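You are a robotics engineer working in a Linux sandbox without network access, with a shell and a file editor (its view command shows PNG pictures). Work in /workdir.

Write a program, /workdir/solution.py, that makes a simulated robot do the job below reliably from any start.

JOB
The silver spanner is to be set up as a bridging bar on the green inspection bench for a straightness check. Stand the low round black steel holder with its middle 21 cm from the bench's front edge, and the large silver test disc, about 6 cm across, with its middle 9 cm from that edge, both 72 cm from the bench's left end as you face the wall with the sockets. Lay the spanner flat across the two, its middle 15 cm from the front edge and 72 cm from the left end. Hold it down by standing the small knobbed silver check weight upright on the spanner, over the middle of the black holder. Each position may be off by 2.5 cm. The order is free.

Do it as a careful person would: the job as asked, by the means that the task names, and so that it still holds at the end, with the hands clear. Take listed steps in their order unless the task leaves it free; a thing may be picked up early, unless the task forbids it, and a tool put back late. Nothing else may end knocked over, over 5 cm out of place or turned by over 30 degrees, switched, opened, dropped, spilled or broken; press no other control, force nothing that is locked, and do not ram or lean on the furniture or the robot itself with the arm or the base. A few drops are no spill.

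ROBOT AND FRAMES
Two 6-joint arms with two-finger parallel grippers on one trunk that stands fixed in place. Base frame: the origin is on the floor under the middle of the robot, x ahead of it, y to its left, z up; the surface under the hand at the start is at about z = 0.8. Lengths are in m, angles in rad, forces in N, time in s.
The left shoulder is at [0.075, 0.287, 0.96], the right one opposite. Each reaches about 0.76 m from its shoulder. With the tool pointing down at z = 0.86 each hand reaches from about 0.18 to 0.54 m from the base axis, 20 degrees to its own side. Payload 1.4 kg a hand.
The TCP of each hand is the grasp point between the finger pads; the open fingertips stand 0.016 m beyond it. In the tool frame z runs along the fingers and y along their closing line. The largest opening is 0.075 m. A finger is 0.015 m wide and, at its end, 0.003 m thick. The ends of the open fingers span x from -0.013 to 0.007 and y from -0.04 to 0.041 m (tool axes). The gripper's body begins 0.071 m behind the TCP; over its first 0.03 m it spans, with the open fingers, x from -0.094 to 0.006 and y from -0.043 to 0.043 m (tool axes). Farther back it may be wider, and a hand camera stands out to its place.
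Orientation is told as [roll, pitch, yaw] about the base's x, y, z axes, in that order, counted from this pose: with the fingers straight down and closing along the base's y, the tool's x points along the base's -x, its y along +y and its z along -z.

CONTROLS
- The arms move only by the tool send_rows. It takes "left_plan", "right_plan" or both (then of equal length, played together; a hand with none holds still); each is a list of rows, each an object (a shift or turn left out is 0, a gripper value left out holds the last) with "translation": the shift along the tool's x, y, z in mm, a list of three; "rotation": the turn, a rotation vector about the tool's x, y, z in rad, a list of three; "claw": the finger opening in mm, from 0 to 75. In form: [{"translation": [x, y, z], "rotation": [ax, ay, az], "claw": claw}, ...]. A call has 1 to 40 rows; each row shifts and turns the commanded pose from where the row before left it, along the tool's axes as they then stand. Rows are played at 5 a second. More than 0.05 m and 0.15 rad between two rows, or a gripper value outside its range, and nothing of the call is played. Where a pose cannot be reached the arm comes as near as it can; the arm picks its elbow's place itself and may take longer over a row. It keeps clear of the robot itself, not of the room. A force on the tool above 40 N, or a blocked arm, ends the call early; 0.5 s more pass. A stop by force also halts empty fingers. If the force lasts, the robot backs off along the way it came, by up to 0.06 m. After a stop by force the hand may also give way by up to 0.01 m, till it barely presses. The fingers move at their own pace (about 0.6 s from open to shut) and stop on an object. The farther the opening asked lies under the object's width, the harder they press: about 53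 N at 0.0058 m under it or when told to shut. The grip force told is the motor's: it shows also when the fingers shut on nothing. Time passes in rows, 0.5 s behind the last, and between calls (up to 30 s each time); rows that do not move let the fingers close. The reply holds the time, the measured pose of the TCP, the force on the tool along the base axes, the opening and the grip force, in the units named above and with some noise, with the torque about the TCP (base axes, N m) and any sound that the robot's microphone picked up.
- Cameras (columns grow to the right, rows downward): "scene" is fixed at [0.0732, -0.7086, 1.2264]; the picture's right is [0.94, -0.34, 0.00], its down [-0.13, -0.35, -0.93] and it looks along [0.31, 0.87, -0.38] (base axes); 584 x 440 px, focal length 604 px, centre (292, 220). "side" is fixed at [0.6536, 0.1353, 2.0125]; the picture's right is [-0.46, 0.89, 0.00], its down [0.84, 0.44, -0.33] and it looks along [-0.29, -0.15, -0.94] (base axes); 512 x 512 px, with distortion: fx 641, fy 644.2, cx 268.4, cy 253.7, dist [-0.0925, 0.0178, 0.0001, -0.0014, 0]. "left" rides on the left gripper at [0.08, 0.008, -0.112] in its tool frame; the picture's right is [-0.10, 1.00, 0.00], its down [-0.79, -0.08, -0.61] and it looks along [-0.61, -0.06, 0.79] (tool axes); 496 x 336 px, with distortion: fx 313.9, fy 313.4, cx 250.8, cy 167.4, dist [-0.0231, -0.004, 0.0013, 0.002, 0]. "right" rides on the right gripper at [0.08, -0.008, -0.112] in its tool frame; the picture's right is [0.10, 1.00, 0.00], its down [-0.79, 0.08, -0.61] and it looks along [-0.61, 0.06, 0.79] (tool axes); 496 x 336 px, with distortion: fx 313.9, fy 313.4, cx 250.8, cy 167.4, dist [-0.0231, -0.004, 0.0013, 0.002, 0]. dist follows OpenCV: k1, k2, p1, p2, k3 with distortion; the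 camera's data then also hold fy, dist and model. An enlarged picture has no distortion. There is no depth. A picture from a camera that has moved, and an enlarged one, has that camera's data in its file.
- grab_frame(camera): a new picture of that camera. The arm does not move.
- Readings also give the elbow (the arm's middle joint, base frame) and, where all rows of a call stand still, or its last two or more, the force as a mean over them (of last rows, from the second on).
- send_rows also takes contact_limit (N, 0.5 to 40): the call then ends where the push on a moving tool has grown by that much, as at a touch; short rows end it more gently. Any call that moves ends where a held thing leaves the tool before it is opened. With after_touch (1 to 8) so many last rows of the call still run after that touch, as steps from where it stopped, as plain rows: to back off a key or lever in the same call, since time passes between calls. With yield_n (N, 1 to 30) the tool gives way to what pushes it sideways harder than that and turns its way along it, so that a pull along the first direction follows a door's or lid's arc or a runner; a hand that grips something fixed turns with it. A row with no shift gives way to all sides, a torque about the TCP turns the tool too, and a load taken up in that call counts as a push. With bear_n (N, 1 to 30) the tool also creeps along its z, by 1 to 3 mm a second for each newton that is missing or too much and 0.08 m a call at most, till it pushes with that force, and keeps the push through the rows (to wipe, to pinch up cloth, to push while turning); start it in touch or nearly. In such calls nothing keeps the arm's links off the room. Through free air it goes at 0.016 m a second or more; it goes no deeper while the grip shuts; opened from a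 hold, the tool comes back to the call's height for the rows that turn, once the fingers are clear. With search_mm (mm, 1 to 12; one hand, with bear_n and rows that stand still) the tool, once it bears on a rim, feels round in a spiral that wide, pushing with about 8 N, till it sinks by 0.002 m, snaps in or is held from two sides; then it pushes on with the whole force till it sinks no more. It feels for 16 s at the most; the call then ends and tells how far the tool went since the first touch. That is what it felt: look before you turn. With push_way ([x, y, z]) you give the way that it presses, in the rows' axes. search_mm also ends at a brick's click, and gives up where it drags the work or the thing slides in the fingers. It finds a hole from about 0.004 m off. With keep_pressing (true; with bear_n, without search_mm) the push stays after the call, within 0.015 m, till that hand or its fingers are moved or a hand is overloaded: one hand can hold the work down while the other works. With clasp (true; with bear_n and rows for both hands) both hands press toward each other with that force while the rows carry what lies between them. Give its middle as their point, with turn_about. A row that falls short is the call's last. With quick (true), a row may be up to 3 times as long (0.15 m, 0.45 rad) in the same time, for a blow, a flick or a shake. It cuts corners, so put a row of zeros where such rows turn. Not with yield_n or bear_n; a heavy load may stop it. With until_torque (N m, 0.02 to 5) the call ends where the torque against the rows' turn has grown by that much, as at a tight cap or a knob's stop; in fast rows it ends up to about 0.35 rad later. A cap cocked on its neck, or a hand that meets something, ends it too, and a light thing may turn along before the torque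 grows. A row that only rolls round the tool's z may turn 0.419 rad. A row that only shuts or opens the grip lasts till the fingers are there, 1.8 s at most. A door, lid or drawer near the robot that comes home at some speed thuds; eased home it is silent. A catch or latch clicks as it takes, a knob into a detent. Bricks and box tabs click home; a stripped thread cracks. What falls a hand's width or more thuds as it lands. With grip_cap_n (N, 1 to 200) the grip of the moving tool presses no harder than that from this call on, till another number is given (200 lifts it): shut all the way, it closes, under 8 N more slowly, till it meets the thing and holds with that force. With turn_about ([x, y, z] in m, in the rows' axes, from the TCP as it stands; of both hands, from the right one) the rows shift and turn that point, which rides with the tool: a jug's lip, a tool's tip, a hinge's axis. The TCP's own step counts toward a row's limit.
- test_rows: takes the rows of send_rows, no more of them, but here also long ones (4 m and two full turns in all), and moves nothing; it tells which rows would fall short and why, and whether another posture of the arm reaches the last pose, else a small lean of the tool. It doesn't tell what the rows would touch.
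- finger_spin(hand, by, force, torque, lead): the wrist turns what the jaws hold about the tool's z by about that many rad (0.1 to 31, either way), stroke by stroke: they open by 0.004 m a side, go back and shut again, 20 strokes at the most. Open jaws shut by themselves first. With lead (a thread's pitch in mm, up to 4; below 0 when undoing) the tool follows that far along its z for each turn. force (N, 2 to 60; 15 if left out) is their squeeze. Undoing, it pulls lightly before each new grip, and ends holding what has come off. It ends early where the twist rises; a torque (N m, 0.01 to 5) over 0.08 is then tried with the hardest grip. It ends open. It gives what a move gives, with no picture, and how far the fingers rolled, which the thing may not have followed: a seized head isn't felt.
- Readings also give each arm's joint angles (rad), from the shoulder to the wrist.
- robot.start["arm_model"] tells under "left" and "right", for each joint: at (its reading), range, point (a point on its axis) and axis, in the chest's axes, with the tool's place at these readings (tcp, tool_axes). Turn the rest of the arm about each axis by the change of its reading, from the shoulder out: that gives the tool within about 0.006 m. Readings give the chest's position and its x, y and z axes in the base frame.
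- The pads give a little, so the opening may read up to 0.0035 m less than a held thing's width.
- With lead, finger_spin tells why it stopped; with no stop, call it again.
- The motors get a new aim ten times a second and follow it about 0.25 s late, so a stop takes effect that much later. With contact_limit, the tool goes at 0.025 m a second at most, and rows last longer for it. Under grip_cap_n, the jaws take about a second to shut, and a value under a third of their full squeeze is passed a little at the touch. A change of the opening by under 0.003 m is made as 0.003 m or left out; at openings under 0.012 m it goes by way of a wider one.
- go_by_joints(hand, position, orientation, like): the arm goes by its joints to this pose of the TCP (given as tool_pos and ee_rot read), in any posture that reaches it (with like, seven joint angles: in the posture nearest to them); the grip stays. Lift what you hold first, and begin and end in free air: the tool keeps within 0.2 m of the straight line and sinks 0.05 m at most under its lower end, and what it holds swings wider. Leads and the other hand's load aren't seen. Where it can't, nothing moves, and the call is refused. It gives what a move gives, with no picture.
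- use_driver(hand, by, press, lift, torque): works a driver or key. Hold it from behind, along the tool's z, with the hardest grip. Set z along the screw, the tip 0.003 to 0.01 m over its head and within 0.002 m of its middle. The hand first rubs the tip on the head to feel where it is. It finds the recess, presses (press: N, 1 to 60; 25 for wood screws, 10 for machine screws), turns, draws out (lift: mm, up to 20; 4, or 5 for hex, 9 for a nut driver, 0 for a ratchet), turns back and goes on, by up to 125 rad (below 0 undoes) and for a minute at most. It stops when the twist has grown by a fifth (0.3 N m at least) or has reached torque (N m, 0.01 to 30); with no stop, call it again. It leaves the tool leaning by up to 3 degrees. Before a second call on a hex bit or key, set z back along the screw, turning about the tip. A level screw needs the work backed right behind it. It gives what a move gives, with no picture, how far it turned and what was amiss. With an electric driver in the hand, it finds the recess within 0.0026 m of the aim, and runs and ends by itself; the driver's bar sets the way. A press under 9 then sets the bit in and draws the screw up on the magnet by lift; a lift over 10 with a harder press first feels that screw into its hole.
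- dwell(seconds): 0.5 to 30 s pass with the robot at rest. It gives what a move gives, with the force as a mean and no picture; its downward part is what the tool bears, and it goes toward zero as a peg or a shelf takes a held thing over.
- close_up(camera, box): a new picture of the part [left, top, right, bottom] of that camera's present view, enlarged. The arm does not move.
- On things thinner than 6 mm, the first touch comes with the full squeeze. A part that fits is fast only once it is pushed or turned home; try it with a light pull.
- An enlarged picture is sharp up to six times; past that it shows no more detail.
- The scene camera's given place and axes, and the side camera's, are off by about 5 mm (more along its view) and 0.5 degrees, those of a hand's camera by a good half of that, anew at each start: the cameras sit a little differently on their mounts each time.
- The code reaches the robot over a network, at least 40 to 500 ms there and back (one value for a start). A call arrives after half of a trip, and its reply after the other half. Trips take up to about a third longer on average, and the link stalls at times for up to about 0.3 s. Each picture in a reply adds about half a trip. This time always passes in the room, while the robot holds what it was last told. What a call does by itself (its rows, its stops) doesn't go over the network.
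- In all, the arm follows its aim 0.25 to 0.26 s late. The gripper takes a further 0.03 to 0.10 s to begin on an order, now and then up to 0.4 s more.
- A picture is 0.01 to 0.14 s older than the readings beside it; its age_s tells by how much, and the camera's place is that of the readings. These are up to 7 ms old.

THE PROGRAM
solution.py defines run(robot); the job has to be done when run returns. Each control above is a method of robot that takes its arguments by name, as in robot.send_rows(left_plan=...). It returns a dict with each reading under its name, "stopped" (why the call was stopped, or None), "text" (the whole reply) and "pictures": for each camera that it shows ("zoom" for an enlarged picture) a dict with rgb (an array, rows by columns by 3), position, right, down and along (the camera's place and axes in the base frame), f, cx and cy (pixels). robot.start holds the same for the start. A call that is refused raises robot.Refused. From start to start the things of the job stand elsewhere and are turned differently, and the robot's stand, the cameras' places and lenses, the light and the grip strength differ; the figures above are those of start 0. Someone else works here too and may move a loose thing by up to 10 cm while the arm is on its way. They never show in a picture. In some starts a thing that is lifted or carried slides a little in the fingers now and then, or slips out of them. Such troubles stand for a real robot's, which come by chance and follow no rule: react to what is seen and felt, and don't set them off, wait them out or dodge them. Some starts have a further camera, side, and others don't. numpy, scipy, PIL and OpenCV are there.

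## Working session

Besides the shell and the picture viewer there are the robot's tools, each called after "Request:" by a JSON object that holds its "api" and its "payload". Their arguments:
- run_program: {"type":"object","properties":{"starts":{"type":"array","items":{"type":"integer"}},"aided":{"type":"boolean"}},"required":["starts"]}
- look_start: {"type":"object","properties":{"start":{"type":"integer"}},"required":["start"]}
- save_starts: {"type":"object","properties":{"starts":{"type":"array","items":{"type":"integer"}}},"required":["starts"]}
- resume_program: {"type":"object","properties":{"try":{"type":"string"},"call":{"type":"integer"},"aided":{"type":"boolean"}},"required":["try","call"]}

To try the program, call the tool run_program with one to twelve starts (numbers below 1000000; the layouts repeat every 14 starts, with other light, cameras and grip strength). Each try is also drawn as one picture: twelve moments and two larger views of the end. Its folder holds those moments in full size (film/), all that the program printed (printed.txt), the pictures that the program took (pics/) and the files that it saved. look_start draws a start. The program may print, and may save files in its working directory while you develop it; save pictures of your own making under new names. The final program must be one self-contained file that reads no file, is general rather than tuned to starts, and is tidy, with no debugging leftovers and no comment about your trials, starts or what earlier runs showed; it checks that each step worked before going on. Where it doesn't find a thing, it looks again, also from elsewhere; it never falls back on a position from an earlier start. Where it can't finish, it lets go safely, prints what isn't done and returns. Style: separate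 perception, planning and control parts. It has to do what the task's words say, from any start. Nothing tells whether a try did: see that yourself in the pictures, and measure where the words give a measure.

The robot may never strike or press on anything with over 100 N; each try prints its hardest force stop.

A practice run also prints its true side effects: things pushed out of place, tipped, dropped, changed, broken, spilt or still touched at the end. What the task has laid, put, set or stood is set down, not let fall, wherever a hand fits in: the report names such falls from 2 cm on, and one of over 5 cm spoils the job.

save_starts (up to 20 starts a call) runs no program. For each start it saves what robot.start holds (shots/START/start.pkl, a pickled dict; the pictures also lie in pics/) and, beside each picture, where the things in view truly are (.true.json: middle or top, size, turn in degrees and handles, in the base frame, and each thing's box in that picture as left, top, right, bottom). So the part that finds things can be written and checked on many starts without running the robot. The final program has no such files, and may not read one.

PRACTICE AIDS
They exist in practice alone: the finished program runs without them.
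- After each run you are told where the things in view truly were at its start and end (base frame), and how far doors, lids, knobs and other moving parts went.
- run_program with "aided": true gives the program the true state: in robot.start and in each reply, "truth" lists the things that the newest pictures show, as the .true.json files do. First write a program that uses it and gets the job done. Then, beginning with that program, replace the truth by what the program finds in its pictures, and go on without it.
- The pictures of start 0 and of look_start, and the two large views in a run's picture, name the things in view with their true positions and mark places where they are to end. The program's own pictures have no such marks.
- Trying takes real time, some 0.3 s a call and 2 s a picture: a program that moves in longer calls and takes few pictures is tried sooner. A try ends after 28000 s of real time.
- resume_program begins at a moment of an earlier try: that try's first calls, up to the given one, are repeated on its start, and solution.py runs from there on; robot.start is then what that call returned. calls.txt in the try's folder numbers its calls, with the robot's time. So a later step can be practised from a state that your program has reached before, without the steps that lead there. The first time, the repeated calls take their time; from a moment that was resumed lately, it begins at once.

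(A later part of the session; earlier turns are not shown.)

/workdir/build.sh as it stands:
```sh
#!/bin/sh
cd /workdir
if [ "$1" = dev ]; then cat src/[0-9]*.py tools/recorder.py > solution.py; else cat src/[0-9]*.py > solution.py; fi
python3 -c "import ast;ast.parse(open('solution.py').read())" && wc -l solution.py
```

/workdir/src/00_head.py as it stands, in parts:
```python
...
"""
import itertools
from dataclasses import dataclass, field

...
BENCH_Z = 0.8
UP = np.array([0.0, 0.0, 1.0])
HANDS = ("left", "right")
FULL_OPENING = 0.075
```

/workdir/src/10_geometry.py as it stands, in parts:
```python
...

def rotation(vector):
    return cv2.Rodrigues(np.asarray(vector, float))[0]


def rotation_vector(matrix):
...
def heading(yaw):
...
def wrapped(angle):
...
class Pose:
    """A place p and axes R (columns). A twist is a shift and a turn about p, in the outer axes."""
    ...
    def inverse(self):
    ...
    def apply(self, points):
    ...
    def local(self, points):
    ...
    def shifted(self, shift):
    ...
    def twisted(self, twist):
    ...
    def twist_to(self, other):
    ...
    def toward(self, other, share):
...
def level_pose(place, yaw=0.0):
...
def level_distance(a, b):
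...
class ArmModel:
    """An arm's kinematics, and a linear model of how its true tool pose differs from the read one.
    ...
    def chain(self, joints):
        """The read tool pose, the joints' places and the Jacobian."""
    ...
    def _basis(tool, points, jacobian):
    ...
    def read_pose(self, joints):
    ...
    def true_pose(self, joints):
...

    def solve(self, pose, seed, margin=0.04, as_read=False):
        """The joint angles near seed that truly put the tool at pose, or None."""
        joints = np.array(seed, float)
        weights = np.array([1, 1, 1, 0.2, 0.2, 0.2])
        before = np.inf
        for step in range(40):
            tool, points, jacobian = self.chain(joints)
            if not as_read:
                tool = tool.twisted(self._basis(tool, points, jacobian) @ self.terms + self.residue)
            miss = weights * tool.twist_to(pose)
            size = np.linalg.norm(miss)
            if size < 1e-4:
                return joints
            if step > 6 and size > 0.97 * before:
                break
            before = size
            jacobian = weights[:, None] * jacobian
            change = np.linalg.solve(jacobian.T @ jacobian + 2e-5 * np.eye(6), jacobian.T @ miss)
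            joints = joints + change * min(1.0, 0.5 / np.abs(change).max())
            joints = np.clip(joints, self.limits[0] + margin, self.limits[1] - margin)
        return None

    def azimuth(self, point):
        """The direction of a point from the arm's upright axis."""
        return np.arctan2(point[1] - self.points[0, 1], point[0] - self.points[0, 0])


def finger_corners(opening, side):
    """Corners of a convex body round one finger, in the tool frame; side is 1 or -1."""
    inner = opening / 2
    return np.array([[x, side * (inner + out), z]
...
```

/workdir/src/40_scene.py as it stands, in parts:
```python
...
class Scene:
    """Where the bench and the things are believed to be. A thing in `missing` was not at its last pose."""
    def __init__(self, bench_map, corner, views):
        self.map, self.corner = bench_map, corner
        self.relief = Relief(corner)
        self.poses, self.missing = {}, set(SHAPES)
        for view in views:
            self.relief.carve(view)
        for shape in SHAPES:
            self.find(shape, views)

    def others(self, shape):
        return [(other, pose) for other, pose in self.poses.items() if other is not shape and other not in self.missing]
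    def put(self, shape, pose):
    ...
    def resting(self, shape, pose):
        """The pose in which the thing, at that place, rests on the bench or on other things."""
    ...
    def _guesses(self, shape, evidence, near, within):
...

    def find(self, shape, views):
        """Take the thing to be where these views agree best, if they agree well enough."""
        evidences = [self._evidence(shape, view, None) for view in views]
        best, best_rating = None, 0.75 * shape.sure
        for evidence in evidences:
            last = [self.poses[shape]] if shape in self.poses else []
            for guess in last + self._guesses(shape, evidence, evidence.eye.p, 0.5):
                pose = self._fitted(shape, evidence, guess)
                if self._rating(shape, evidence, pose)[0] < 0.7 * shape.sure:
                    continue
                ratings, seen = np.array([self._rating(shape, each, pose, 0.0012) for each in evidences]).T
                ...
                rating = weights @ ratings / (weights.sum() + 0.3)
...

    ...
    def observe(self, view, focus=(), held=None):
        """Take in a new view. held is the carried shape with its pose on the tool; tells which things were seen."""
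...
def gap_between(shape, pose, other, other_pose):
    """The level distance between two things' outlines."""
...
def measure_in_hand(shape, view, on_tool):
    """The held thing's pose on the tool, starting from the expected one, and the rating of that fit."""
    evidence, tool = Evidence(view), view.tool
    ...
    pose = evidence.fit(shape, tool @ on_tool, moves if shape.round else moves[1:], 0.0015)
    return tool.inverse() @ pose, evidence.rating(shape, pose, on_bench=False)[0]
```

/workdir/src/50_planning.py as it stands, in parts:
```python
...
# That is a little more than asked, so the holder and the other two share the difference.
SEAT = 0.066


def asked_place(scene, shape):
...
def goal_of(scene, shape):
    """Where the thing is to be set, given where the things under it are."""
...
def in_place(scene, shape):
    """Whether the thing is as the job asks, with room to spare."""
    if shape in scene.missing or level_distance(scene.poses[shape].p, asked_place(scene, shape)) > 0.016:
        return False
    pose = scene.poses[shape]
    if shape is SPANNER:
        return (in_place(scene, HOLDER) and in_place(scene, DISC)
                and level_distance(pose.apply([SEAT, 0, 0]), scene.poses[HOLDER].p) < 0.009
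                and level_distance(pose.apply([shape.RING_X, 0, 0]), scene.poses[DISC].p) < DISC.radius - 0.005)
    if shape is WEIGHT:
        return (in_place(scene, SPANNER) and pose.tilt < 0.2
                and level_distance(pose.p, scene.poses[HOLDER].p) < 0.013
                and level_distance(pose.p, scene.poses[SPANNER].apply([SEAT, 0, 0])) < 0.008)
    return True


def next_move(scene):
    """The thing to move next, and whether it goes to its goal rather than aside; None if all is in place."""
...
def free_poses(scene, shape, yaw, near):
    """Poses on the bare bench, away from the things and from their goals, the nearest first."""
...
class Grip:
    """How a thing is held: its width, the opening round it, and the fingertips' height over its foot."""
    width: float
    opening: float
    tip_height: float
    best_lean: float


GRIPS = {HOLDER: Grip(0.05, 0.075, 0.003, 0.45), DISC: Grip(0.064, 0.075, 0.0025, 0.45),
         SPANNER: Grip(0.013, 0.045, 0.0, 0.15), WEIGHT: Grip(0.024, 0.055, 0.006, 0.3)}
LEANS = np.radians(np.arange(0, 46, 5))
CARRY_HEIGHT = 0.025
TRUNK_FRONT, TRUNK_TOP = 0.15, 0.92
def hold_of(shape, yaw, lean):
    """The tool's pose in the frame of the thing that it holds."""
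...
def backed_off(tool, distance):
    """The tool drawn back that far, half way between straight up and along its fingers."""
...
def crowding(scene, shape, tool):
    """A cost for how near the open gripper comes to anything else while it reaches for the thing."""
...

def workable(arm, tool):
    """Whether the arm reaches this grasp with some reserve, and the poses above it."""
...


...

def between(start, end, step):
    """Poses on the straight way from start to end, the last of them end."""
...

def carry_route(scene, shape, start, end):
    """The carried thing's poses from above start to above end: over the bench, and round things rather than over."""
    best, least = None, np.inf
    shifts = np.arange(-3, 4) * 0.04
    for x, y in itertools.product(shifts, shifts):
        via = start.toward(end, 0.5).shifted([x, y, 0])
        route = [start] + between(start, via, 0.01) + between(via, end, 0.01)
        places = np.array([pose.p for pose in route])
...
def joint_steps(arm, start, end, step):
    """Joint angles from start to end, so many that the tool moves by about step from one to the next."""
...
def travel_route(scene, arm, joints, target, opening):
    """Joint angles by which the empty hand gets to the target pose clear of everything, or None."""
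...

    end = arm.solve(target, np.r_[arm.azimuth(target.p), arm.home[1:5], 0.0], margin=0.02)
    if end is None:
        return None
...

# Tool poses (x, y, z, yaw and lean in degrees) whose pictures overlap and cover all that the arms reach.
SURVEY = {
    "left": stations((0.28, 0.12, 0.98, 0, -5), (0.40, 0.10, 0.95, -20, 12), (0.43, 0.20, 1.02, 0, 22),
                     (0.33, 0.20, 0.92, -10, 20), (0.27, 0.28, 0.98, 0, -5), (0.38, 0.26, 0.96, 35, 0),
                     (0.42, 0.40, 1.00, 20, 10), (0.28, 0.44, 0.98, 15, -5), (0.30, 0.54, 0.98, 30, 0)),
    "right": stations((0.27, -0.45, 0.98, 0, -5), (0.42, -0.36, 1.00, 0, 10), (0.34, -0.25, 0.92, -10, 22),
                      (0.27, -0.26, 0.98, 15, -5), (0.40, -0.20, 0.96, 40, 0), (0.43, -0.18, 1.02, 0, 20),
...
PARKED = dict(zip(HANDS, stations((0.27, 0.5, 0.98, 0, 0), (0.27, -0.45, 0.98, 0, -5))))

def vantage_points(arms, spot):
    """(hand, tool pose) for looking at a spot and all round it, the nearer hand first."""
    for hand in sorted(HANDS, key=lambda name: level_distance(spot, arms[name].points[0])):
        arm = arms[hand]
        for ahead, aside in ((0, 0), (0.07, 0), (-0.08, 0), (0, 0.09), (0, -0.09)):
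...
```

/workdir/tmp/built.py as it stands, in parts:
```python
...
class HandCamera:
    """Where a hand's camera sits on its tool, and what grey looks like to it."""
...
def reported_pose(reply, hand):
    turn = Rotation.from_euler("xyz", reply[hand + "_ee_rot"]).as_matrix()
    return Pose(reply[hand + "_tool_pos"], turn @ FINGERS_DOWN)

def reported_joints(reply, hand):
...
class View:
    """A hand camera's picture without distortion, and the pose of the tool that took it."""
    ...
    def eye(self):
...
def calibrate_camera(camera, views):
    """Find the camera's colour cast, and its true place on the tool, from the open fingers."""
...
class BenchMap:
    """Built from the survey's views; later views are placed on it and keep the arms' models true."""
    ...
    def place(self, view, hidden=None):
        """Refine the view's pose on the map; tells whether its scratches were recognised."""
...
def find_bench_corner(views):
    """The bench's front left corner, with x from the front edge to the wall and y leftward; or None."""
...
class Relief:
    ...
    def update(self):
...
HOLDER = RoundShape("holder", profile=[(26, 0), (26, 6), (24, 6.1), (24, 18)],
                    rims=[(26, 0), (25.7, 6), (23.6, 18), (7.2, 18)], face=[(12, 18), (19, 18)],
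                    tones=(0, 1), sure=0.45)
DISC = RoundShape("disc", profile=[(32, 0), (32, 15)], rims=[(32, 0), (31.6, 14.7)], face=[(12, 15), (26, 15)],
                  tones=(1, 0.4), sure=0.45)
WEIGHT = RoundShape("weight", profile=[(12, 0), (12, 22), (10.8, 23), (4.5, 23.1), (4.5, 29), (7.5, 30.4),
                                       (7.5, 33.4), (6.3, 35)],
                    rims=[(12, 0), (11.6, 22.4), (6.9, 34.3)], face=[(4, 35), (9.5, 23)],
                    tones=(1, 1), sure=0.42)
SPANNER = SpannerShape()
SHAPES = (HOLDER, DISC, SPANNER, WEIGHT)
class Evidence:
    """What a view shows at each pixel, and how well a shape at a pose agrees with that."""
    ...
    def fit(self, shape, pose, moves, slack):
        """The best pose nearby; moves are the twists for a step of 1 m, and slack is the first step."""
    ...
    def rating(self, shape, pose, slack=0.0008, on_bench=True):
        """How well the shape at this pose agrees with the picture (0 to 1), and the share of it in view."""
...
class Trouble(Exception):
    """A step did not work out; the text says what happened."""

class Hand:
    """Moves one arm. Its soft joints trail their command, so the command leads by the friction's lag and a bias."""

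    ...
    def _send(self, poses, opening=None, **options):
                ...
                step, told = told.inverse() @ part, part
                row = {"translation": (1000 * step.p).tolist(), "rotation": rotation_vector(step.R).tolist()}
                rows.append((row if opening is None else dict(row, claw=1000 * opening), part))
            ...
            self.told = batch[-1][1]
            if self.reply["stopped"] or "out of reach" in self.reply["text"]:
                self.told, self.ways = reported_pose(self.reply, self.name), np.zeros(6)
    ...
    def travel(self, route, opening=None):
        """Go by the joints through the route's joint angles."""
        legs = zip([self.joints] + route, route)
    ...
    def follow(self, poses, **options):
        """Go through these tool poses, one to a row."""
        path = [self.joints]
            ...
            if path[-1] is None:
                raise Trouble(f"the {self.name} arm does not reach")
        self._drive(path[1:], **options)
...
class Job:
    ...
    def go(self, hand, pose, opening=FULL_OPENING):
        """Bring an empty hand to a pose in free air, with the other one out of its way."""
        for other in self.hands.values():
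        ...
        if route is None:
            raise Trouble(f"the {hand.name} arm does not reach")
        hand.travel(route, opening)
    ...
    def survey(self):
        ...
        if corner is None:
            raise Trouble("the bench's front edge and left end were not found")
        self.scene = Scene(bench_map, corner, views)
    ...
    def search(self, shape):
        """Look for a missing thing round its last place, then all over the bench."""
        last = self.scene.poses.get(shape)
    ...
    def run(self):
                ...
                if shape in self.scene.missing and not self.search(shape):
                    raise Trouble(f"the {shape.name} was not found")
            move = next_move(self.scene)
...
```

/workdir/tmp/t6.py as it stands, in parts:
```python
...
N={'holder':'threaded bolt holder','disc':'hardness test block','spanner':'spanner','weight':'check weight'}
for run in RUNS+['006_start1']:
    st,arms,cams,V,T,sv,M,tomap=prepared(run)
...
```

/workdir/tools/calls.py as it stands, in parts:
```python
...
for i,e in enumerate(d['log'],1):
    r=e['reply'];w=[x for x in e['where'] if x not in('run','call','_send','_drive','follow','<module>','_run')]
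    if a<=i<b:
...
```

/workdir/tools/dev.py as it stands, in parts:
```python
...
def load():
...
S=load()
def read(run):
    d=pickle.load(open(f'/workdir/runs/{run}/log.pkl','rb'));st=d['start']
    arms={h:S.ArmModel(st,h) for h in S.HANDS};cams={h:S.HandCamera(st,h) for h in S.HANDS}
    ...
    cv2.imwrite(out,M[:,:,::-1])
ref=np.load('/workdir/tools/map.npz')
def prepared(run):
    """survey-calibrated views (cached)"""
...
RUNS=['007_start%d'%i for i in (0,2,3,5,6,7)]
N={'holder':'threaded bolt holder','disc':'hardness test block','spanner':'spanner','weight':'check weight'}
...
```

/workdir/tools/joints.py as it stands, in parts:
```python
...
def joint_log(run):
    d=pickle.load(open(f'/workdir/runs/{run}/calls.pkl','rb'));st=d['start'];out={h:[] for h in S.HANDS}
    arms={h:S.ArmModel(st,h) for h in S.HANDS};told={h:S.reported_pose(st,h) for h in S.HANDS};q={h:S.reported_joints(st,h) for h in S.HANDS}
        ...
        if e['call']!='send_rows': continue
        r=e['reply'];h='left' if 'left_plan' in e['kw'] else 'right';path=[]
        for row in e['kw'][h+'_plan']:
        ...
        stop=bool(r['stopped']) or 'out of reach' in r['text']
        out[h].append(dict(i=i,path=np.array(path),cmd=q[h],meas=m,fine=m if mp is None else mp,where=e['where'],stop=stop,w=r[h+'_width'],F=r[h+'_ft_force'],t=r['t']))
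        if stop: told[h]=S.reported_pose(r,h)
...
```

```bash
cd /workdir && rm -f .gitignore && mkdir -p bak && cp -r src bak/src_a && cat > src/60_control.py <<'E'


# ----------------------------------------------------------------------------
# Control: one arm
# ----------------------------------------------------------------------------

class Trouble(Exception):
    """A step did not work out; the text says what happened."""


class Hand:
    """Moves one arm. Its soft joints trail their command, so the command leads by the friction's lag and a bias."""

    LAG = np.array([0.003, 0.009, 0.005, 0.003, 0.003, 0.004])

    def __init__(self, robot, name):
        self.robot, self.name = robot, name
        self.arm = ArmModel(robot.start, name)
        self.camera = HandCamera(robot.start, name)
        self._note(robot.start)
        self.told = reported_pose(robot.start, name)
        self.bias, self.ways, self.turned_at = np.zeros(6), np.zeros(6), self.joints

    def _note(self, reply):
        self.reply = reply
        joints = reported_joints(reply, self.name)
        tool, _, jacobian = self.arm.chain(joints)
        miss = tool.twist_to(reported_pose(reply, self.name))
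        self.joints = joints + np.linalg.solve(jacobian.T @ jacobian + 1e-4 * np.eye(6), jacobian.T @ miss)

    @property
    def tool(self):
        return self.arm.true_pose(self.joints)

    @property
    def opening(self):
        return self.reply[self.name + "_width"]

    def _send(self, poses, opening=None):
        """Play commanded poses as rows."""
        rows, told = [], self.told
        for pose in poses:
            twist = told.twist_to(pose)
            count = int(max(np.linalg.norm(twist[:3]) / 0.048, np.linalg.norm(twist[3:]) / 0.145)) + 1
            for part in [told.toward(pose, share) for share in np.arange(1, count + 1) / count]:
                step, told = told.inverse() @ part, part
                row = {"translation": (1000 * step.p).tolist(), "rotation": rotation_vector(step.R).tolist()}
                rows.append((row if opening is None else dict(row, claw=1000 * opening), part))
        for first in range(0, len(rows), 40):
            batch = rows[first:first + 40]
            try:
                self._note(self.robot.send_rows(**{self.name + "_plan": [row for row, _ in batch]}))
            except self.robot.Refused as refusal:
                raise Trouble(f"the {self.name} arm refused a move: {refusal}") from refusal
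            self.told = batch[-1][1]
            if self.reply["stopped"] or "out of reach" in self.reply["text"]:
                self.told, self.ways = reported_pose(self.reply, self.name), np.zeros(6)
                raise Trouble(f"the {self.name} arm did not finish a move: {self.reply['stopped'] or 'out of reach'}")

    def _drive(self, path, touching=False, opening=None):
        """Go through these joint angles, one to a row. In free air the remaining miss corrects the bias."""
        poses = []
        for joints in path:
            moving = np.abs(joints - self.turned_at) > 0.0025
            self.ways = np.where(moving, np.sign(joints - self.turned_at), self.ways)
            self.turned_at = np.where(moving, joints, self.turned_at)
            command = np.clip(joints + self.bias + self.LAG * self.ways, *(self.arm.limits + [[0.003], [-0.003]]))
            poses.append(self.arm.read_pose(command))
        self._send(poses, opening)
        if not touching:
            self.bias = np.clip(command - self.joints - self.LAG * self.ways, -0.08, 0.08)
            self.turned_at = self.joints

    def travel(self, route, opening):
        """Go by the joints through the route's joint angles."""
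        legs = zip([self.joints] + route, route)
        self._drive([each for a, b in legs for each in joint_steps(self.arm, a, b, 0.04)], opening=opening)

    def follow(self, poses, touching=False):
        """Go through these tool poses, one to a row."""
        path = [self.joints]
        for pose in poses:
            path.append(self.arm.solve(pose, path[-1], margin=0.005, slack=0.004))
            if path[-1] is None:
                raise Trouble(f"the {self.name} arm does not reach")
        self._drive(path[1:], touching)

    def move(self, pose, step, touching=False):
        self.follow(between(self.tool, pose, step), touching)

    def settle(self, pose, step, tolerance=0.002):
        """Go to the pose, and correct the command until the tool rests there."""
        for _ in range(4):
            self.move(pose, step)
            miss = self.tool.twist_to(pose)
            if np.linalg.norm(miss[:3]) < tolerance and np.linalg.norm(miss[3:]) < 10 * tolerance:
                return

    def lower(self, pose, deepest):
        """Sink to the pose, and on in short steps, until something bears the tool; tells whether it does."""
        self.move(pose.shifted(-0.002 * UP), 0.003, touching=True)
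        for depth in np.arange(0.005, deepest, 0.0025):
            self.follow([pose.shifted(-depth * UP)], touching=True)
            if self.tool.p[2] > pose.p[2] - depth + 0.0045:
                return True
        return False

    def grip(self, opening):
        self._send([self.told], opening)

    def view(self):
        picture = self.robot.grab_frame(camera=self.name)["pictures"][self.name]
        return View(picture, self.name, self.camera, self.arm, self.reply)
E
cat > src/70_job.py <<'E'


# ----------------------------------------------------------------------------
# Control: moving one thing
# ----------------------------------------------------------------------------

class Errand:
    """A hand that hovers over a thing takes it and sets it down as planned, and checks each step."""

    def __init__(self, scene, hand, plan):
        self.scene, self.hand, self.plan = scene, hand, plan
        self.shape, self.grip = plan.shape, GRIPS[plan.shape]
        self.on_tool = None

    def run(self):
        try:
            self.reach()
            self.take()
            end = self.carry(self.plan.start, self.plan.end)
            if end is None:
                end = self.plan.start
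                self.carry(self.plan.end, end)
            self.set_down(end)
        finally:
            self.let_go()

    def lying(self):
        """The thing's pose as last seen; a round thing counts as turned as in the plan."""
        pose = self.scene.poses[self.shape]
        return Pose(pose.p, self.plan.start.R) if self.shape.round else pose

    def tool_for(self, pose):
        return pose @ self.on_tool.inverse()

    def reach(self):
        """Bring the open fingers round the thing, measuring it again on the way."""
        for distance in (0.025, 0.004):
            seen = self.shape in self.scene.observe(self.hand.view(), [self.shape])
            if not seen or level_distance(self.lying().p, self.plan.start.p) > 0.012:
                raise Trouble(f"the {self.shape.name} is not where it was seen")
            self.hand.settle(backed_off(self.lying() @ self.plan.hold, distance), 0.008)
        grasp = self.lying() @ self.plan.hold
        if self.grip.tip_height:
            self.hand.move(grasp, 0.002, touching=True)
        else:
            self.hand.lower(grasp, 0.012)
        if np.linalg.norm(self.hand.tool.p - grasp.p) > 0.008:
            raise Trouble(f"the fingers did not get round the {self.shape.name}")

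    def take(self):
        self.hand.grip(0)
        self.on_tool = Pose(self.hand.tool.local(self.lying().p) * [1, 0, 1], self.plan.hold.R.T)
        self.check_hold(self.hand.view())

    def check_hold(self, view):
        """The opening must be the thing's width; the picture tells how it sits in the fingers."""
        if abs(self.hand.opening - self.grip.width) > 0.004:
            raise Trouble(f"the {self.shape.name} is not properly in the fingers")
        self.on_tool = measure_in_hand(self.shape, view, self.on_tool)

    def carry(self, start, end):
        """Lift the thing and bring it over end. Returns the pose to set it down in, or None if there is none."""
        route = carry_route(self.scene, self.hand.arm, self.plan, start, end)
        self.hand.settle(self.tool_for(route[0]), 0.008, tolerance=0.004)
        self.check_hold(self.hand.view())
        self.hand.follow([self.tool_for(pose) for pose in route[:0:-2][::-1]])
        view = self.hand.view()
        self.check_hold(view)
        self.scene.observe(view, held=(self.shape, self.on_tool))
        return landing(self.scene, self.plan)

    def set_down(self, end):
        """Lower the thing until it is borne, and again if it has come down beside its place."""
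        for _ in range(3):
            self.hand.settle(self.tool_for(end.shifted(0.008 * UP)), 0.005)
            self.check_hold(self.hand.view())
            borne = self.hand.lower(self.tool_for(end), 0.016)
            if borne and level_distance((self.hand.tool @ self.on_tool).p, end.p) < self.grip.accuracy:
                break
        self.note_place()

    def note_place(self):
        self.scene.put(self.shape, self.scene.resting(self.shape, self.hand.tool @ self.on_tool))
        self.on_tool = None

    def let_go(self):
        """Open the hand and draw it back. What it still holds after trouble is lowered first."""
        if self.on_tool is not None:
            with contextlib.suppress(Trouble):
                if self.hand.opening > 0.003:
                    self.hand.lower(self.hand.tool, 0.08)
            self.note_place()
        self.hand.grip(self.grip.opening)
        self.hand.move(backed_off(self.hand.tool, np.clip(BENCH_Z + 0.09 - self.hand.tool.p[2], 0, 0.06)), 0.012)


# ----------------------------------------------------------------------------
# Control: the job
# ----------------------------------------------------------------------------

class Job:
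    MOST_ERRANDS = 30

    def __init__(self, robot):
        self.hands = {name: Hand(robot, name) for name in HANDS}
        self.arms = {name: hand.arm for name, hand in self.hands.items()}
        self.scene, self.failed = None, []

    def travel(self, hand, pose, opening):
        route = travel_route(self.scene, hand.arm, hand.joints, pose, max(opening, hand.opening))
        if route is None:
            raise Trouble(f"the {hand.name} arm does not reach")
        hand.travel(route, opening)

    def park(self, hand):
        if np.linalg.norm(hand.tool.p - PARKED[hand.name].p) > 0.08:
            self.travel(hand, PARKED[hand.name], FULL_OPENING)

    def go(self, name, pose, opening=FULL_OPENING):
        """Bring an empty hand to a pose in free air, with the other one out of its way."""
        for other in HANDS:
            if other != name:
                self.park(self.hands[other])
        self.travel(self.hands[name], pose, opening)

    def views_from(self, places):
        """A view from each (hand, pose) that can be got to."""
        for name, pose in places:
            try:
                self.go(name, pose)
            except Trouble as trouble:
                print(trouble)
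            else:
                yield self.hands[name].view()

    def survey(self):
        """Calibrate the hands, map the bench and find what stands on it."""
        views = []
        for places in survey_rounds():
            newest = list(self.views_from(places))
            for name, hand in self.hands.items():
                calibrate_camera(hand.camera, [view for view in newest if view.hand == name])
            views += newest
            bench_map = BenchMap(views)
            corner = find_bench_corner(views)
            if corner is not None:
                self.scene = Scene(bench_map, corner, views)
                return
        raise Trouble("the bench's front edge and left end were not found")

    def inspect(self, shapes, spot, first_hand=None):
        """Measure these things from above; one that a first view does not show is looked at from a second place."""
        unseen = set(shapes)
        for view in itertools.islice(self.views_from(vantage_points(self.arms, spot, first_hand)), 2):
            self.scene.missing -= unseen
            unseen -= set(self.scene.observe(view, unseen))
            if not unseen:
                return

    def search(self, shape):
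        """Look for a missing thing round its last place, then all over the bench."""
        last, views = self.scene.poses.get(shape), []
        for view in self.views_from(vantage_points(self.arms, last.p) if last else ()):
            views.append(view)
            self.scene.observe(view)
            if self.scene.find(shape, views[-4:], last.p):
                return
        for places in survey_rounds():
            views = list(self.views_from(places))
            for view in views:
                self.scene.observe(view)
            if self.scene.find(shape, views):
                return
        raise Trouble(f"the {shape.name} was not found")

    def move(self, shape, to_goal):
        plan = plan_move(self.scene, self.arms, shape, to_goal, self.failed)
        if plan is None:
            raise Trouble(f"no grasp was found for the {shape.name}")
        try:
            self.go(plan.hand, backed_off(plan.start @ plan.hold, 0.06), GRIPS[shape].opening)
            Errand(self.scene, self.hands[plan.hand], plan).run()
        except Trouble as trouble:
            print(f"{trouble}; looking again")
            self.failed.append(plan)
        on_bridge = level_distance(self.scene.poses[shape].p, asked_place(self.scene, shape)) < 0.05
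        under = [other for other in SUPPORTS[shape] if on_bridge and other not in self.scene.missing]
        self.inspect([shape] + under, self.scene.poses[shape].p, plan.hand)

    def work(self):
        self.survey()
        for _ in range(self.MOST_ERRANDS):
            for shape in SHAPES:
                if shape in self.scene.missing:
                    self.search(shape)
            move = next_move(self.scene)
            if move is None:
                return
            self.move(*move)

    def run(self):
        try:
            self.work()
        except Trouble as trouble:
            print(trouble)
        for hand in self.hands.values():
            with contextlib.suppress(Trouble):
                self.park(hand)
        undone = [shape.name for shape in SHAPES if self.scene is None or not in_place(self.scene, shape)]
        print("Not in place: " + ", ".join(undone) if undone else "The bridging bar is set up.")


def run(robot):
    Job(robot).run()
E
python3 - <<'E'
import re
def sub(f,a,b):
    s=open(f).read();assert s.count(a)==1,(f,a,s.count(a));open(f,'w').write(s.replace(a,b))
sub('src/00_head.py','import itertools\nfrom dataclasses import dataclass, field','import contextlib\nimport itertools\nfrom dataclasses import dataclass')
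sub('src/10_geometry.py','''    def solve(self, pose, seed, margin=0.04, as_read=False):
        """The joint angles near seed that truly put the tool at pose, or None."""''','''    def solve(self, pose, seed, margin=0.04, slack=0.0):
        """The joint angles near seed that truly put the tool at pose, or within slack of it; or None."""''')
sub('src/10_geometry.py','''            if not as_read:
                tool = tool.twisted(self._basis(tool, points, jacobian) @ self.terms + self.residue)
''','''            tool = tool.twisted(self._basis(tool, points, jacobian) @ self.terms + self.residue)
''')
sub('src/10_geometry.py','''            joints = np.clip(joints, self.limits[0] + margin, self.limits[1] - margin)
        return None
''','''            joints = np.clip(joints, self.limits[0] + margin, self.limits[1] - margin)
        return joints if size < slack else None
''')
# scene
sub('src/40_scene.py','''    def find(self, shape, views):
        """Take the thing to be where these views agree best, if they agree well enough."""''','''    def find(self, shape, views, near=None):
        """Take the thing to be where these views agree best, if they agree well enough."""''')
sub('src/40_scene.py','''            for guess in last + self._guesses(shape, evidence, evidence.eye.p, 0.5):
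''','''            area = (evidence.eye.p, 0.5) if near is None else (near, 0.15)
            for guess in last + self._guesses(shape, evidence, *area):
''')
sub('src/40_scene.py','''        for shape in SHAPES:
            self.find(shape, views)
''','''        for shape in SHAPES:
            self.find(shape, views)
        self.relief.update()
''')
sub('src/40_scene.py','''    """The held thing's pose on the tool, starting from the expected one, and the rating of that fit."""''','''    """The held thing's pose on the tool: as the view shows it, or else the expected one."""''')
sub('src/40_scene.py','''    return tool.inverse() @ pose, evidence.rating(shape, pose, on_bench=False)[0]''','''    return tool.inverse() @ pose if evidence.rating(shape, pose, on_bench=False)[0] > 0.7 * shape.sure else on_tool''')
# planning
f='src/50_planning.py'
sub(f,'''SEAT = 0.066
''','''SEAT = 0.066
SUPPORTS = {HOLDER: (), DISC: (), SPANNER: (HOLDER, DISC), WEIGHT: (HOLDER, DISC, SPANNER)}
''')
sub(f,'''    if shape in scene.missing or level_distance(scene.poses[shape].p, asked_place(scene, shape)) > 0.016:
        return False
    pose = scene.poses[shape]
    if shape is SPANNER:
        return (in_place(scene, HOLDER) and in_place(scene, DISC)
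                and level_distance(pose.apply([SEAT, 0, 0]), scene.poses[HOLDER].p) < 0.009
                and level_distance(pose.apply([shape.RING_X, 0, 0]), scene.poses[DISC].p) < DISC.radius - 0.005)
    if shape is WEIGHT:
        return (in_place(scene, SPANNER) and pose.tilt < 0.2
                and level_distance(pose.p, scene.poses[HOLDER].p) < 0.013
                and level_distance(pose.p, scene.poses[SPANNER].apply([SEAT, 0, 0])) < 0.008)
    return True
''','''    if shape in scene.missing or not all(in_place(scene, other) for other in SUPPORTS[shape]):
        return False
    pose = scene.poses[shape]
    miss = level_distance(pose.p, asked_place(scene, shape))
    if shape is SPANNER:
        return (miss < 0.017 and level_distance(pose.apply([SEAT, 0, 0]), scene.poses[HOLDER].p) < 0.009
                and level_distance(pose.apply([shape.RING_X, 0, 0]), scene.poses[DISC].p) < DISC.radius - 0.005)
    if shape is WEIGHT:
        return (miss < 0.017 and level_distance(pose.p, scene.poses[HOLDER].p) < 0.013
                and level_distance(pose.p, scene.poses[SPANNER].apply([SEAT, 0, 0])) < 0.008)
    bridged = SPANNER in scene.poses and scene.poses[SPANNER].p[2] > BENCH_Z + 0.01
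    return miss < (0.017 if bridged else 0.01)
''')
sub(f,'''    """How a thing is held: its width, the opening round it, and the fingertips' height over its foot."""
    width: float
    opening: float
    tip_height: float
    best_lean: float


GRIPS = {HOLDER: Grip(0.05, 0.075, 0.003, 0.45), DISC: Grip(0.064, 0.075, 0.0025, 0.45),
         SPANNER: Grip(0.013, 0.045, 0.0, 0.15), WEIGHT: Grip(0.024, 0.055, 0.006, 0.3)}
LEANS = np.radians(np.arange(0, 46, 5))
''','''    """How a thing is handled: the opening on it and round it, the fingertips' height over its foot,
    the best lean of the tool, and how near its place it must come down."""
    width: float
    opening: float
    tip_height: float
    best_lean: float
    accuracy: float


GRIPS = {HOLDER: Grip(0.048, 0.075, 0.003, 0.45, 0.006), DISC: Grip(0.062, 0.075, 0.0025, 0.45, 0.006),
         SPANNER: Grip(0.0125, 0.045, 0.0, 0.15, 0.004), WEIGHT: Grip(0.023, 0.055, 0.006, 0.3, 0.0035)}
LEANS = np.radians(np.arange(0, 51, 5))
''')
a=open(f).read();i=a.index('def workable');j=a.index('def between')
a=a[:i]+'''def strain(arm, tool):
    """A cost for how little reserve the arm has at this grasp and above it; infinite if it does not reach."""
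    joints = arm.solve(tool, arm.facing(tool.p), margin=0.015)
    for pose in (backed_off(tool, 0.06), tool.shifted(CARRY_HEIGHT * UP)):
        if joints is None or arm.solve(pose, joints, margin=0.015) is None:
            return np.inf
    beyond = tool.shifted(0.04 * UP + 0.008 * heading(arm.azimuth(tool.p)))
    return 10.0 * sum(arm.solve(pose, joints, margin) is None
                      for pose in (tool, beyond) for margin in (0.04, 0.07))


@dataclass
class Plan:
    """A hand takes the thing at start and sets it down at end; hold is the tool's pose in the thing's frame."""
    shape: object
    hand: str
    hold: Pose
    start: Pose
    end: Pose
    to_goal: bool = False


def best_stance(scene, arm, shape, pose, hold):
    """(cost, pose) for the best way to stand at the thing. A round thing counts as turned to suit."""
    azimuth = arm.azimuth(pose.p)
    options, best = [], (np.inf, None)
    for turn in np.radians([0, 15, -15, 30, -30, 45, -45, 60, -60, 90, -90]) if shape.round else [0]:
        turned = level_pose(pose.p, azimuth + turn) if shape.round else pose
        tool = turned @ hold
        skew = wrapped(np.arctan2(-tool.R[0, 1], tool.R[1, 1]) - 0.6 * azimuth)
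        options.append((crowding(scene, shape, tool) + 2 * skew ** 2, turned, tool))
    for cost, turned, tool in sorted(options, key=lambda option: option[0]):
        if cost < best[0]:
            best = min(best, (cost + strain(arm, tool), turned), key=lambda option: option[0])
    return best


def plan_transfer(scene, arms, shape, start, end, failed):
    """The best way to move the thing in one grasp, or None. Grasps like those of failed plans count as worse."""
    options = []
    for hand, yaw, lean in itertools.product(HANDS, (0,) if shape.round else (0, np.pi), LEANS):
        hold = hold_of(shape, yaw, lean)
        failures = sum(plan.shape is shape and plan.hand == hand and np.allclose(plan.hold.R, hold.R, atol=0.1)
                       for plan in failed)
        options.append((4 * (lean - GRIPS[shape].best_lean) ** 2 + 3 * level_distance(start.p, arms[hand].points[0])
                        + failures * (failures - 1), hand, hold))
    best, least = None, 150.0
    for cost, hand, hold in sorted(options, key=lambda option: option[0]):
        poses = []
        for pose in (start, end):
            extra, turned = best_stance(scene, arms[hand], shape, pose, hold) if cost < least else (0, None)
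            cost += extra
            poses.append(turned)
        if cost < least:
            best, least = Plan(shape, hand, hold, *poses), cost
    return best


def plan_move(scene, arms, shape, to_goal, failed):
    """A plan that brings the thing to its goal, or else part of the way, or aside; or None."""
    scene.relief.update()
    start = scene.poses[shape]
    if to_goal:
        goal = goal_of(scene, shape)
        plan = plan_transfer(scene, arms, shape, start, goal, failed)
        if plan:
            plan.to_goal = True
            return plan
        spots = free_poses(scene, shape, start.yaw + wrapped(goal.yaw - start.yaw) / 2, (start.p + goal.p) / 2)
    else:
        spots = free_poses(scene, shape, start.yaw, start.p)
    for spot in spots[:15]:
        plan = plan_transfer(scene, arms, shape, start, spot, failed)
        if plan and level_distance(spot.p, start.p) > 0.02:
            return plan
    return None


def landing(scene, plan):
    """Where to set the carried thing down after a last look; None if its place is no longer fit for it."""
    shape, end, supports = plan.shape, plan.end, ()
    if plan.to_goal:
        supports = SUPPORTS[shape]
        goal = goal_of(scene, shape)
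        end = Pose(goal.p, end.R) if shape.round else goal
    taken = any(gap_between(shape, end, other, its) < 0.005
                for other, its in scene.others(shape) if other not in supports)
    return None if taken or not all(in_place(scene, other) for other in supports) else end


'''+a[j:]
open(f,'w').write(a)
sub(f,'''def carry_route(scene, shape, start, end):
    """The carried thing's poses from above start to above end: over the bench, and round things rather than over."""
    best, least = None, np.inf
    shifts = np.arange(-3, 4) * 0.04
    for x, y in itertools.product(shifts, shifts):
        via = start.toward(end, 0.5).shifted([x, y, 0])
''','''def carry_route(scene, arm, plan, start, end):
    """The carried thing's poses from above start to above end: over the bench, and round things rather than over."""
    shape, best, least = plan.shape, None, np.inf
    shifts = np.arange(-3, 4) * 0.04
    for x, y in itertools.product(shifts, shifts):
        via = start.toward(end, 0.5).shifted([x, y, 0])
        if (x or y) and strain(arm, via @ plan.hold) > 0:
            continue
''')
sub(f,"    end = arm.solve(target, np.r_[arm.azimuth(target.p), arm.home[1:5], 0.0], margin=0.02)\n","    end = arm.solve(target, arm.facing(target.p), margin=0.01)\n")
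sub('src/10_geometry.py','''point[0] - self.points[0, 0])
''','''point[0] - self.points[0, 0])

    def facing(self, point):
        """The start posture, turned toward a point."""
        return np.r_[self.azimuth(point), self.home[1:5], 0.0]
''')
sub(f,'''def vantage_points(arms, spot):
    """(hand, tool pose) for looking at a spot and all round it, the nearer hand first."""
    for hand in sorted(HANDS, key=lambda name: level_distance(spot, arms[name].points[0])):
''','''def survey_rounds():
    """Lists of (hand, tool pose); each round looks from slightly other places."""
    for twist in ([0, 0, 0, 0, 0, 0], [0, 0.03, 0.02, 0, 0, 0.25], [-0.02, -0.02, 0.03, 0, 0, -0.15]):
        yield [(hand, pose.twisted(np.array(twist))) for hand in HANDS for pose in SURVEY[hand]]


def vantage_points(arms, spot, first_hand=None):
    """(hand, tool pose) for looking at a spot and all round it, the given or else the nearer hand first."""
    for hand in sorted(HANDS, key=lambda name: (name != first_hand, level_distance(spot, arms[name].points[0]))):
''')
E
cat > tools/recorder.py <<'E'


# dev only: record every call and the program's beliefs
import pickle, sys as _sys
_notes = []
class _Rec:
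    def __init__(s, robot):
        s.robot, s.start, s.Refused, s.log = robot, robot.start, robot.Refused, []
    def __getattr__(s, name):
        def call(**kw):
            reply = getattr(s.robot, name)(**kw)
            f, where, belief = _sys._getframe(1), [], {}
            while f:
                where.append(f.f_code.co_name); me = f.f_locals.get('self')
                if isinstance(me, Job):
                    belief['tools'] = {n: (h.tool.p, h.tool.R) for n, h in me.hands.items()}
                    if me.scene:
                        belief['poses'] = {k.name: (p.p, p.R) for k, p in me.scene.poses.items()}
                        belief['missing'] = [k.name for k in me.scene.missing]
                        belief['corner'] = (me.scene.corner.p, me.scene.corner.R)
                if isinstance(me, Errand):
                    belief['errand'] = (me.shape.name, me.hand.name, me.on_tool and (me.on_tool.p, me.on_tool.R))
                f = f.f_back
            s.log.append(dict(call=name, kw=kw, reply=dict(reply), where=where[::-1][-9:], before=belief, notes=_notes[:]))
            del _notes[:]
            return reply
        return call
_rating = Evidence.rating
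def _noting(self, shape, pose, *a, **k):
    r = _rating(self, shape, pose, *a, **k)
    f = _sys._getframe(1); f = f.f_back if f.f_code.co_name == '_rating' else f
    if f.f_code.co_name in ('follow', 'measure_in_hand'): _notes.append((f.f_code.co_name[0], shape.name, pose.p, float(r[0]), float(r[1])))
    return r
Evidence.rating = _noting
_place = BenchMap.place
def _placing(self, view, *a):
    r = _place(self, view, *a); _notes.append(('p', r, view.residue)); return r
BenchMap.place = _placing
_run = run
def run(robot):
    rec = _Rec(robot)
    try:
        _run(rec)
    finally:
        pickle.dump(dict(start=dict(robot.start), log=rec.log), open('calls.pkl', 'wb'))
E
cat > tmp/t10.py <<'E'
import sys;sys.path.insert(0,'tools')
from dev import *
for run in RUNS+['006_start1']:
    st,arms,cams,V,T,sv,M,tomap=prepared(run)
    t0=time.time();sc=S.Scene(M,S.find_bench_corner(sv),sv);print(run,'scene %.1f'%(time.time()-t0),[s.name for s in sc.missing])
    for _ in range(8):
        mv=S.next_move(sc)
        if mv is None: break
        t0=time.time();tr=S.plan_move(sc,arms,*mv,[])
        if tr is None: print('  no plan',mv[0].name);break
        a,b=tr.start@tr.hold,tr.end@tr.hold;t1=time.time()
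        rt=S.carry_route(sc,arms[tr.hand],tr,tr.start,tr.end)
        print('  ',mv[0].name,mv[1],tr.to_goal,tr.hand,'lean %.0f'%np.degrees(np.arccos(-a.R[2,2])),'yaw %.0f %.0f'%(np.degrees(tr.start.yaw),np.degrees(tr.end.yaw)),'crowd %.1f %.1f'%(S.crowding(sc,mv[0],a),S.crowding(sc,mv[0],b)),'strain',S.strain(arms[tr.hand],a),S.strain(arms[tr.hand],b),'route',len(rt),'%.0f'%(max(p.p[2] for p in rt)*1000-800),'t %.1f %.1f'%(t1-t0,time.time()-t1))
        sc.put(mv[0],sc.resting(mv[0],tr.end))
E
./build.sh dev && python3 tmp/t10.py
```

```text
1748 solution.py
007_start0 scene 9.4 []
   holder True True right lean 45 yaw 11 18 crowd 0.0 0.0 strain 0.0 0.0 route 15 25 t 0.5 0.2
   disc True True right lean 25 yaw 5 29 crowd 0.0 0.0 strain 0.0 0.0 route 23 25 t 0.3 0.2
   spanner True True left lean 10 yaw -0 -0 crowd 0.0 0.0 strain 0.0 0.0 route 19 27 t 0.3 0.2
   weight True True right lean 15 yaw 16 18 crowd 0.0 0.0 strain 0.0 0.0 route 19 35 t 0.3 0.2
007_start2 scene 10.2 []
   holder True True right lean 30 yaw 11 9 crowd 0.0 0.0 strain 0.0 0.0 route 13 25 t 0.3 0.2
   weight False False right lean 15 yaw 9 5 crowd 0.0 0.0 strain 0.0 0.0 route 5 25 t 0.3 0.2
   disc True True right lean 25 yaw -1 18 crowd 0.0 0.0 strain 0.0 0.0 route 29 25 t 0.2 0.2
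   spanner True True left lean 25 yaw -1 -0 crowd 0.0 0.0 strain 0.0 0.0 route 31 27 t 0.3 0.2
   weight True True right lean 15 yaw 5 9 crowd 0.0 0.0 strain 0.0 0.0 route 19 35 t 0.2 0.2
007_start3 scene 9.7 []
   holder True True right lean 35 yaw 7 14 crowd 0.0 0.0 strain 0.0 0.0 route 13 25 t 0.4 0.2
   disc True True right lean 45 yaw -3 23 crowd 0.0 0.0 strain 0.0 0.0 route 28 25 t 0.4 0.2
   spanner True True left lean 15 yaw 0 0 crowd 0.0 0.0 strain 0.0 0.0 route 27 27 t 0.2 0.2
   weight True True right lean 20 yaw 7 14 crowd 0.0 0.0 strain 0.0 0.0 route 30 35 t 0.3 0.2
007_start5 scene 10.3 []
   holder True True right lean 40 yaw 9 7 crowd 0.0 0.0 strain 0.0 0.0 route 11 25 t 0.6 0.2
   disc True True right lean 50 yaw -25 14 crowd 0.0 0.0 strain 0.0 0.0 route 30 25 t 0.7 0.3
   spanner True True right lean 25 yaw -0 0 crowd 0.0 0.0 strain 0.0 0.0 route 15 27 t 0.4 0.2
   weight True True right lean 20 yaw -3 7 crowd 0.0 0.0 strain 0.0 0.0 route 29 35 t 0.3 0.2
007_start6 scene 10.6 []
   holder True True left lean 50 yaw -23 -25 crowd 16.8 0.0 strain 0.0 0.0 route 21 25 t 0.9 0.2
   disc True True right lean 45 yaw 11 13 crowd 0.0 0.0 strain 0.0 0.0 route 30 25 t 0.7 0.3
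   spanner True True left lean 35 yaw -0 0 crowd 0.0 0.0 strain 0.0 0.0 route 23 27 t 0.3 0.2
   weight True True right lean 25 yaw 16 7 crowd 0.0 0.0 strain 0.0 0.0 route 19 35 t 0.4 0.2
007_start7 scene 10.3 []
   holder True True left lean 25 yaw -17 -32 crowd 0.0 0.0 strain 0.0 0.0 route 17 25 t 0.3 0.2
   disc True True right lean 40 yaw 1 52 crowd 1.9 0.3 strain 0.0 0.0 route 32 25 t 0.7 0.2
   spanner True True left lean 15 yaw -0 0 crowd 0.0 0.0 strain 0.0 0.0 route 23 27 t 0.3 0.3
   weight True True right lean 10 yaw 56 12 crowd 0.1 0.0 strain 0.0 0.0 route 27 35 t 0.7 0.2
006_start1 scene 12.1 []
   holder True True left lean 25 yaw -13 -24 crowd 0.0 0.0 strain 0.0 0.0 route 15 25 t 0.3 0.2
   disc True True right lean 25 yaw 16 24 crowd 0.0 0.0 strain 0.0 0.0 route 24 25 t 0.3 0.2
   spanner True True left lean 10 yaw -0 0 crowd 0.0 0.0 strain 0.0 0.0 route 33 27 t 0.3 0.2
   weight True True right lean 15 yaw 12 15 crowd 0.0 0.0 strain 0.0 0.0 route 21 35 t 0.2 0.2
```

```bash
cd /workdir && cat > tools/trace.py <<'E'
"""trace.py RUN [a b] [-m]: beliefs against truth at each picture; -m also the moves"""
import sys;sys.path.insert(0,'/workdir/tools')
from dev import *
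moves='-m' in sys.argv;A=[x for x in sys.argv[1:] if x!='-m']
run=glob.glob('/workdir/runs/'+A[0]+'*')[0];a=int(A[1]) if len(A)>1 else 38;b=int(A[2]) if len(A)>2 else 9999
d=pickle.load(open(run+'/calls.pkl','rb'));last=d['start'];L=d['log'];I=lambda v:'['+' '.join('%.0f'%x for x in v)+']'
SH={s.name:s for s in S.SHAPES};MID={'holder':.009,'disc':.0075,'spanner':.0045,'weight':.0175}
for i,e in enumerate(L,1):
    r=e['reply'];w=[x for x in e['where'] if x not in('run','call','_send','_drive','follow','<module>','_run','view','views_from','work','move')]
    if a<=i<b:
        if e['call']=='send_rows':
            h='left' if 'left_plan' in e['kw'] else 'right';rows=e['kw'][h+'_plan'];P=S.reported_pose(last,h)
            if moves or r['stopped']: print(i,'%.0f'%r['t'],h[0],'/'.join(w[-2:]),len(rows),'cmd',P.R@np.sum([x['translation'] for x in rows],0),'got',(np.array(r[h+'_tool_pos'])-P.p)*1000,'F',I(r[h+'_ft_force']),'w %.1f'%(r[h+'_width']*1000),(r['stopped'] or '')[:70])
        elif i<len(L):
            T={t['name']:t for t in r.get('truth',[])};nx=L[i];B=nx['before'];out=[]
            er=B.get('errand')
            for k,n in N.items():
                if k not in B.get('poses',{}): continue
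                q=S.Pose(*B['poses'][k]);held=er and er[0]==k and er[2] is not None
                if held: q=S.Pose(*e['before']['tools'][er[1]])@S.Pose(*er[2])
                ns=[x for x in nx['notes'] if x[0]!='p' and x[1]==k]
                if not ns or (er and er[0]!=k and k not in B['missing'] and len(ns)<3): continue
                s=k[0].upper() if held else k[0]
                if n in T: s+=I((q.apply([0,0,MID[k]])-T[n]['centre'])*1000)+(' tilt %.0f/%s z%.0f'%(np.degrees(q.tilt),T[n].get('tilt'),q.p[2]*1000-800) if held else '')
                s+=' r%.2f/%.1f'%ns[min(1,len(ns)-1)][3:]+(' MISSING' if k in B['missing'] else '');out.append(s)
            pl=[x for x in nx['notes'] if x[0]=='p']
            print(i,e['kw']['camera'][0],w[-1],('' if not pl else 'map' if pl[0][1] else 'NOMAP'),*out)
    if 't' in r: last=r
E
```

```text
(no output)
```

Request:
{"api": "run_program", "payload": {"starts": [6,1], "aided": true}}

```text
start 6: the program ran to its end; ended at 865 s after 714 calls; force stops 0; side effects: none; picture: runs/010_start6/film.png
truly, at the start (base frame, m): threaded bolt holder middle [0.679, 0.038, 0.809], turned -13.0 degrees; inspection bench front top [0.47, -0.1, 0.8], turned -90.0 degrees; hardness test block middle [0.653, -0.182, 0.807], turned -142.0 degrees; spanner middle [0.539, 0.098, 0.804], turned 0.0 degrees; check weight middle [0.425, -0.194, 0.818], turned 29.0 degrees; m-twenty-four gauged nut middle [0.73, -0.195, 0.855], turned -90.0 degrees; m-sixteen hex nut middle [0.672, 0.45, 0.81], turned -67.0 degrees; bare steel zero plate middle [0.66, 0.347, 0.807], turned -83.0 degrees; m-sixteen hex nut middle [0.672, 0.512, 0.81], turned -54.0 degrees; m-twenty gauged nut middle [0.73, -0.12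, 0.854], turned -90.0 degrees
truly, at the end (base frame, m): threaded bolt holder middle [0.549, -0.104, 0.809], turned -11.0 degrees; inspection bench front top [0.47, -0.1, 0.8], turned -90.0 degrees; hardness test block middle [0.418, -0.102, 0.807], turned -140.0 degrees; spanner middle [0.485, -0.105, 0.82], turned 0.0 degrees; check weight middle [0.563, -0.193, 0.818], turned 26.0 degrees
truly, parts that move: coating thickness gauge power switch turns from 0 (shut) to 90 (open) degrees: 0 at the start, 0 to 0 on the way, 0 at the end; coating thickness gauge zero button slides from 0 (shut) to 4 (open) mm: -0 at the start, -0 to -0 on the way, -0 at the end; torque checker power switch turns from 0 (shut) to 90 (open) degrees: 0 at the start, 0 to 0 on the way, 0 at the end; torque checker clear button slides from 0 (shut) to 4 (open) mm: -0 at the start, -0 to -0 on the way, -0 at the end; torque checker hexagon turns from 0 (shut) to 12 (open) degrees: 0 at the start, 0 to 0 on the way, 0 at the end
the fingers did not get round the spanner; looking again
the fingers did not get round the spanner; looking again
the fingers did not get round the spanner; looking again
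the fingers did not get round the spanner; looking again
the fingers did not get round the spanner; looking again
the spanner is not where it was seen; looking again
the spanner is not where it was seen; looking again
the spanner is not where it was seen; looking again
the spanner is not where it was seen; looking again
the fingers did not get round the spanner; looking again
Not in place: weight

start 1: the program ran to its end; ended at 202 s after 149 calls; force stops 0; side effects: none; picture: runs/010_start1/film.png
truly, at the start (base frame, m): threaded bolt holder middle [0.571, 0.034, 0.809], turned 122.0 degrees; inspection bench front top [0.42, -0.05, 0.8], turned -90.0 degrees; hardness test block middle [0.55, -0.158, 0.807], turned -89.0 degrees; spanner middle [0.423, 0.256, 0.804], turned 0.0 degrees; check weight middle [0.348, -0.15, 0.818], turned 21.0 degrees; bare steel zero plate middle [0.61, 0.395, 0.807], turned -83.0 degrees; m-sixteen hex nut middle [0.622, 0.498, 0.81], turned -67.0 degrees; m-twenty-four gauged nut middle [0.68, -0.145, 0.855], turned -90.0 degrees; m-twenty gauged nut middle [0.68, -0.07, 0.854], turned -90.0 degrees; m-sixteen hex nut middle [0.622, 0.56, 0.81], turned -54.0 degrees; m-sixteen gauged nut middle [0.68, 0.005, 0.853], turned -90.0 degrees; m-sixteen hex nut middle [0.622, 0.622, 0.81], turned -38.0 degrees; sample tray middle [0.65, 0.56, 0.812], turned -90.0 degrees; m-sixteen test stud middle [0.69, 0.31, 0.933], turned -90.0 degrees; m-sixteen hex nut middle [0.678, 0.498, 0.81], turned -55.0 degrees
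truly, at the end (base frame, m): threaded bolt holder middle [0.493, -0.055, 0.809], turned 110.0 degrees; inspection bench front top [0.42, -0.05, 0.8], turned -90.0 degrees; hardness test block middle [0.369, -0.052, 0.807], turned -81.0 degrees; spanner middle [0.427, -0.053, 0.82], turned -1.0 degrees; check weight middle [0.494, -0.054, 0.841], turned 20.0 degrees; m-sixteen hex nut middle [0.622, 0.498, 0.81], turned -67.0 degrees; m-sixteen hex nut middle [0.622, 0.56, 0.81], turned -54.0 degrees; bare steel zero plate middle [0.61, 0.395, 0.807], turned -83.0 degrees; m-sixteen hex nut middle [0.622, 0.622, 0.81], turned -38.0 degrees; sample tray middle [0.65, 0.56, 0.812], turned -90.0 degrees; m-sixteen hex nut middle [0.678, 0.498, 0.81], turned -55.0 degrees; m-sixteen hex nut middle [0.678, 0.56, 0.81], turned -67.0 degrees; sorting tray middle [0.67, -0.53, 0.815], turned -90.0 degrees; sorting tray middle [0.67, -0.34, 0.815], turned -90.0 degrees
truly, parts that move: coating thickness gauge power switch turns from 0 (shut) to 90 (open) degrees: 0 at the start, 0 to 0 on the way, 0 at the end; coating thickness gauge zero button slides from 0 (shut) to 4 (open) mm: -0 at the start, -0 to -0 on the way, -0 at the end; torque checker power switch turns from 0 (shut) to 90 (open) degrees: 0 at the start, 0 to 0 on the way, 0 at the end; torque checker clear button slides from 0 (shut) to 4 (open) mm: -0 at the start, -0 to -0 on the way, -0 at the end
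the weight is not where it was seen; looking again
The bridging bar is set up.
```

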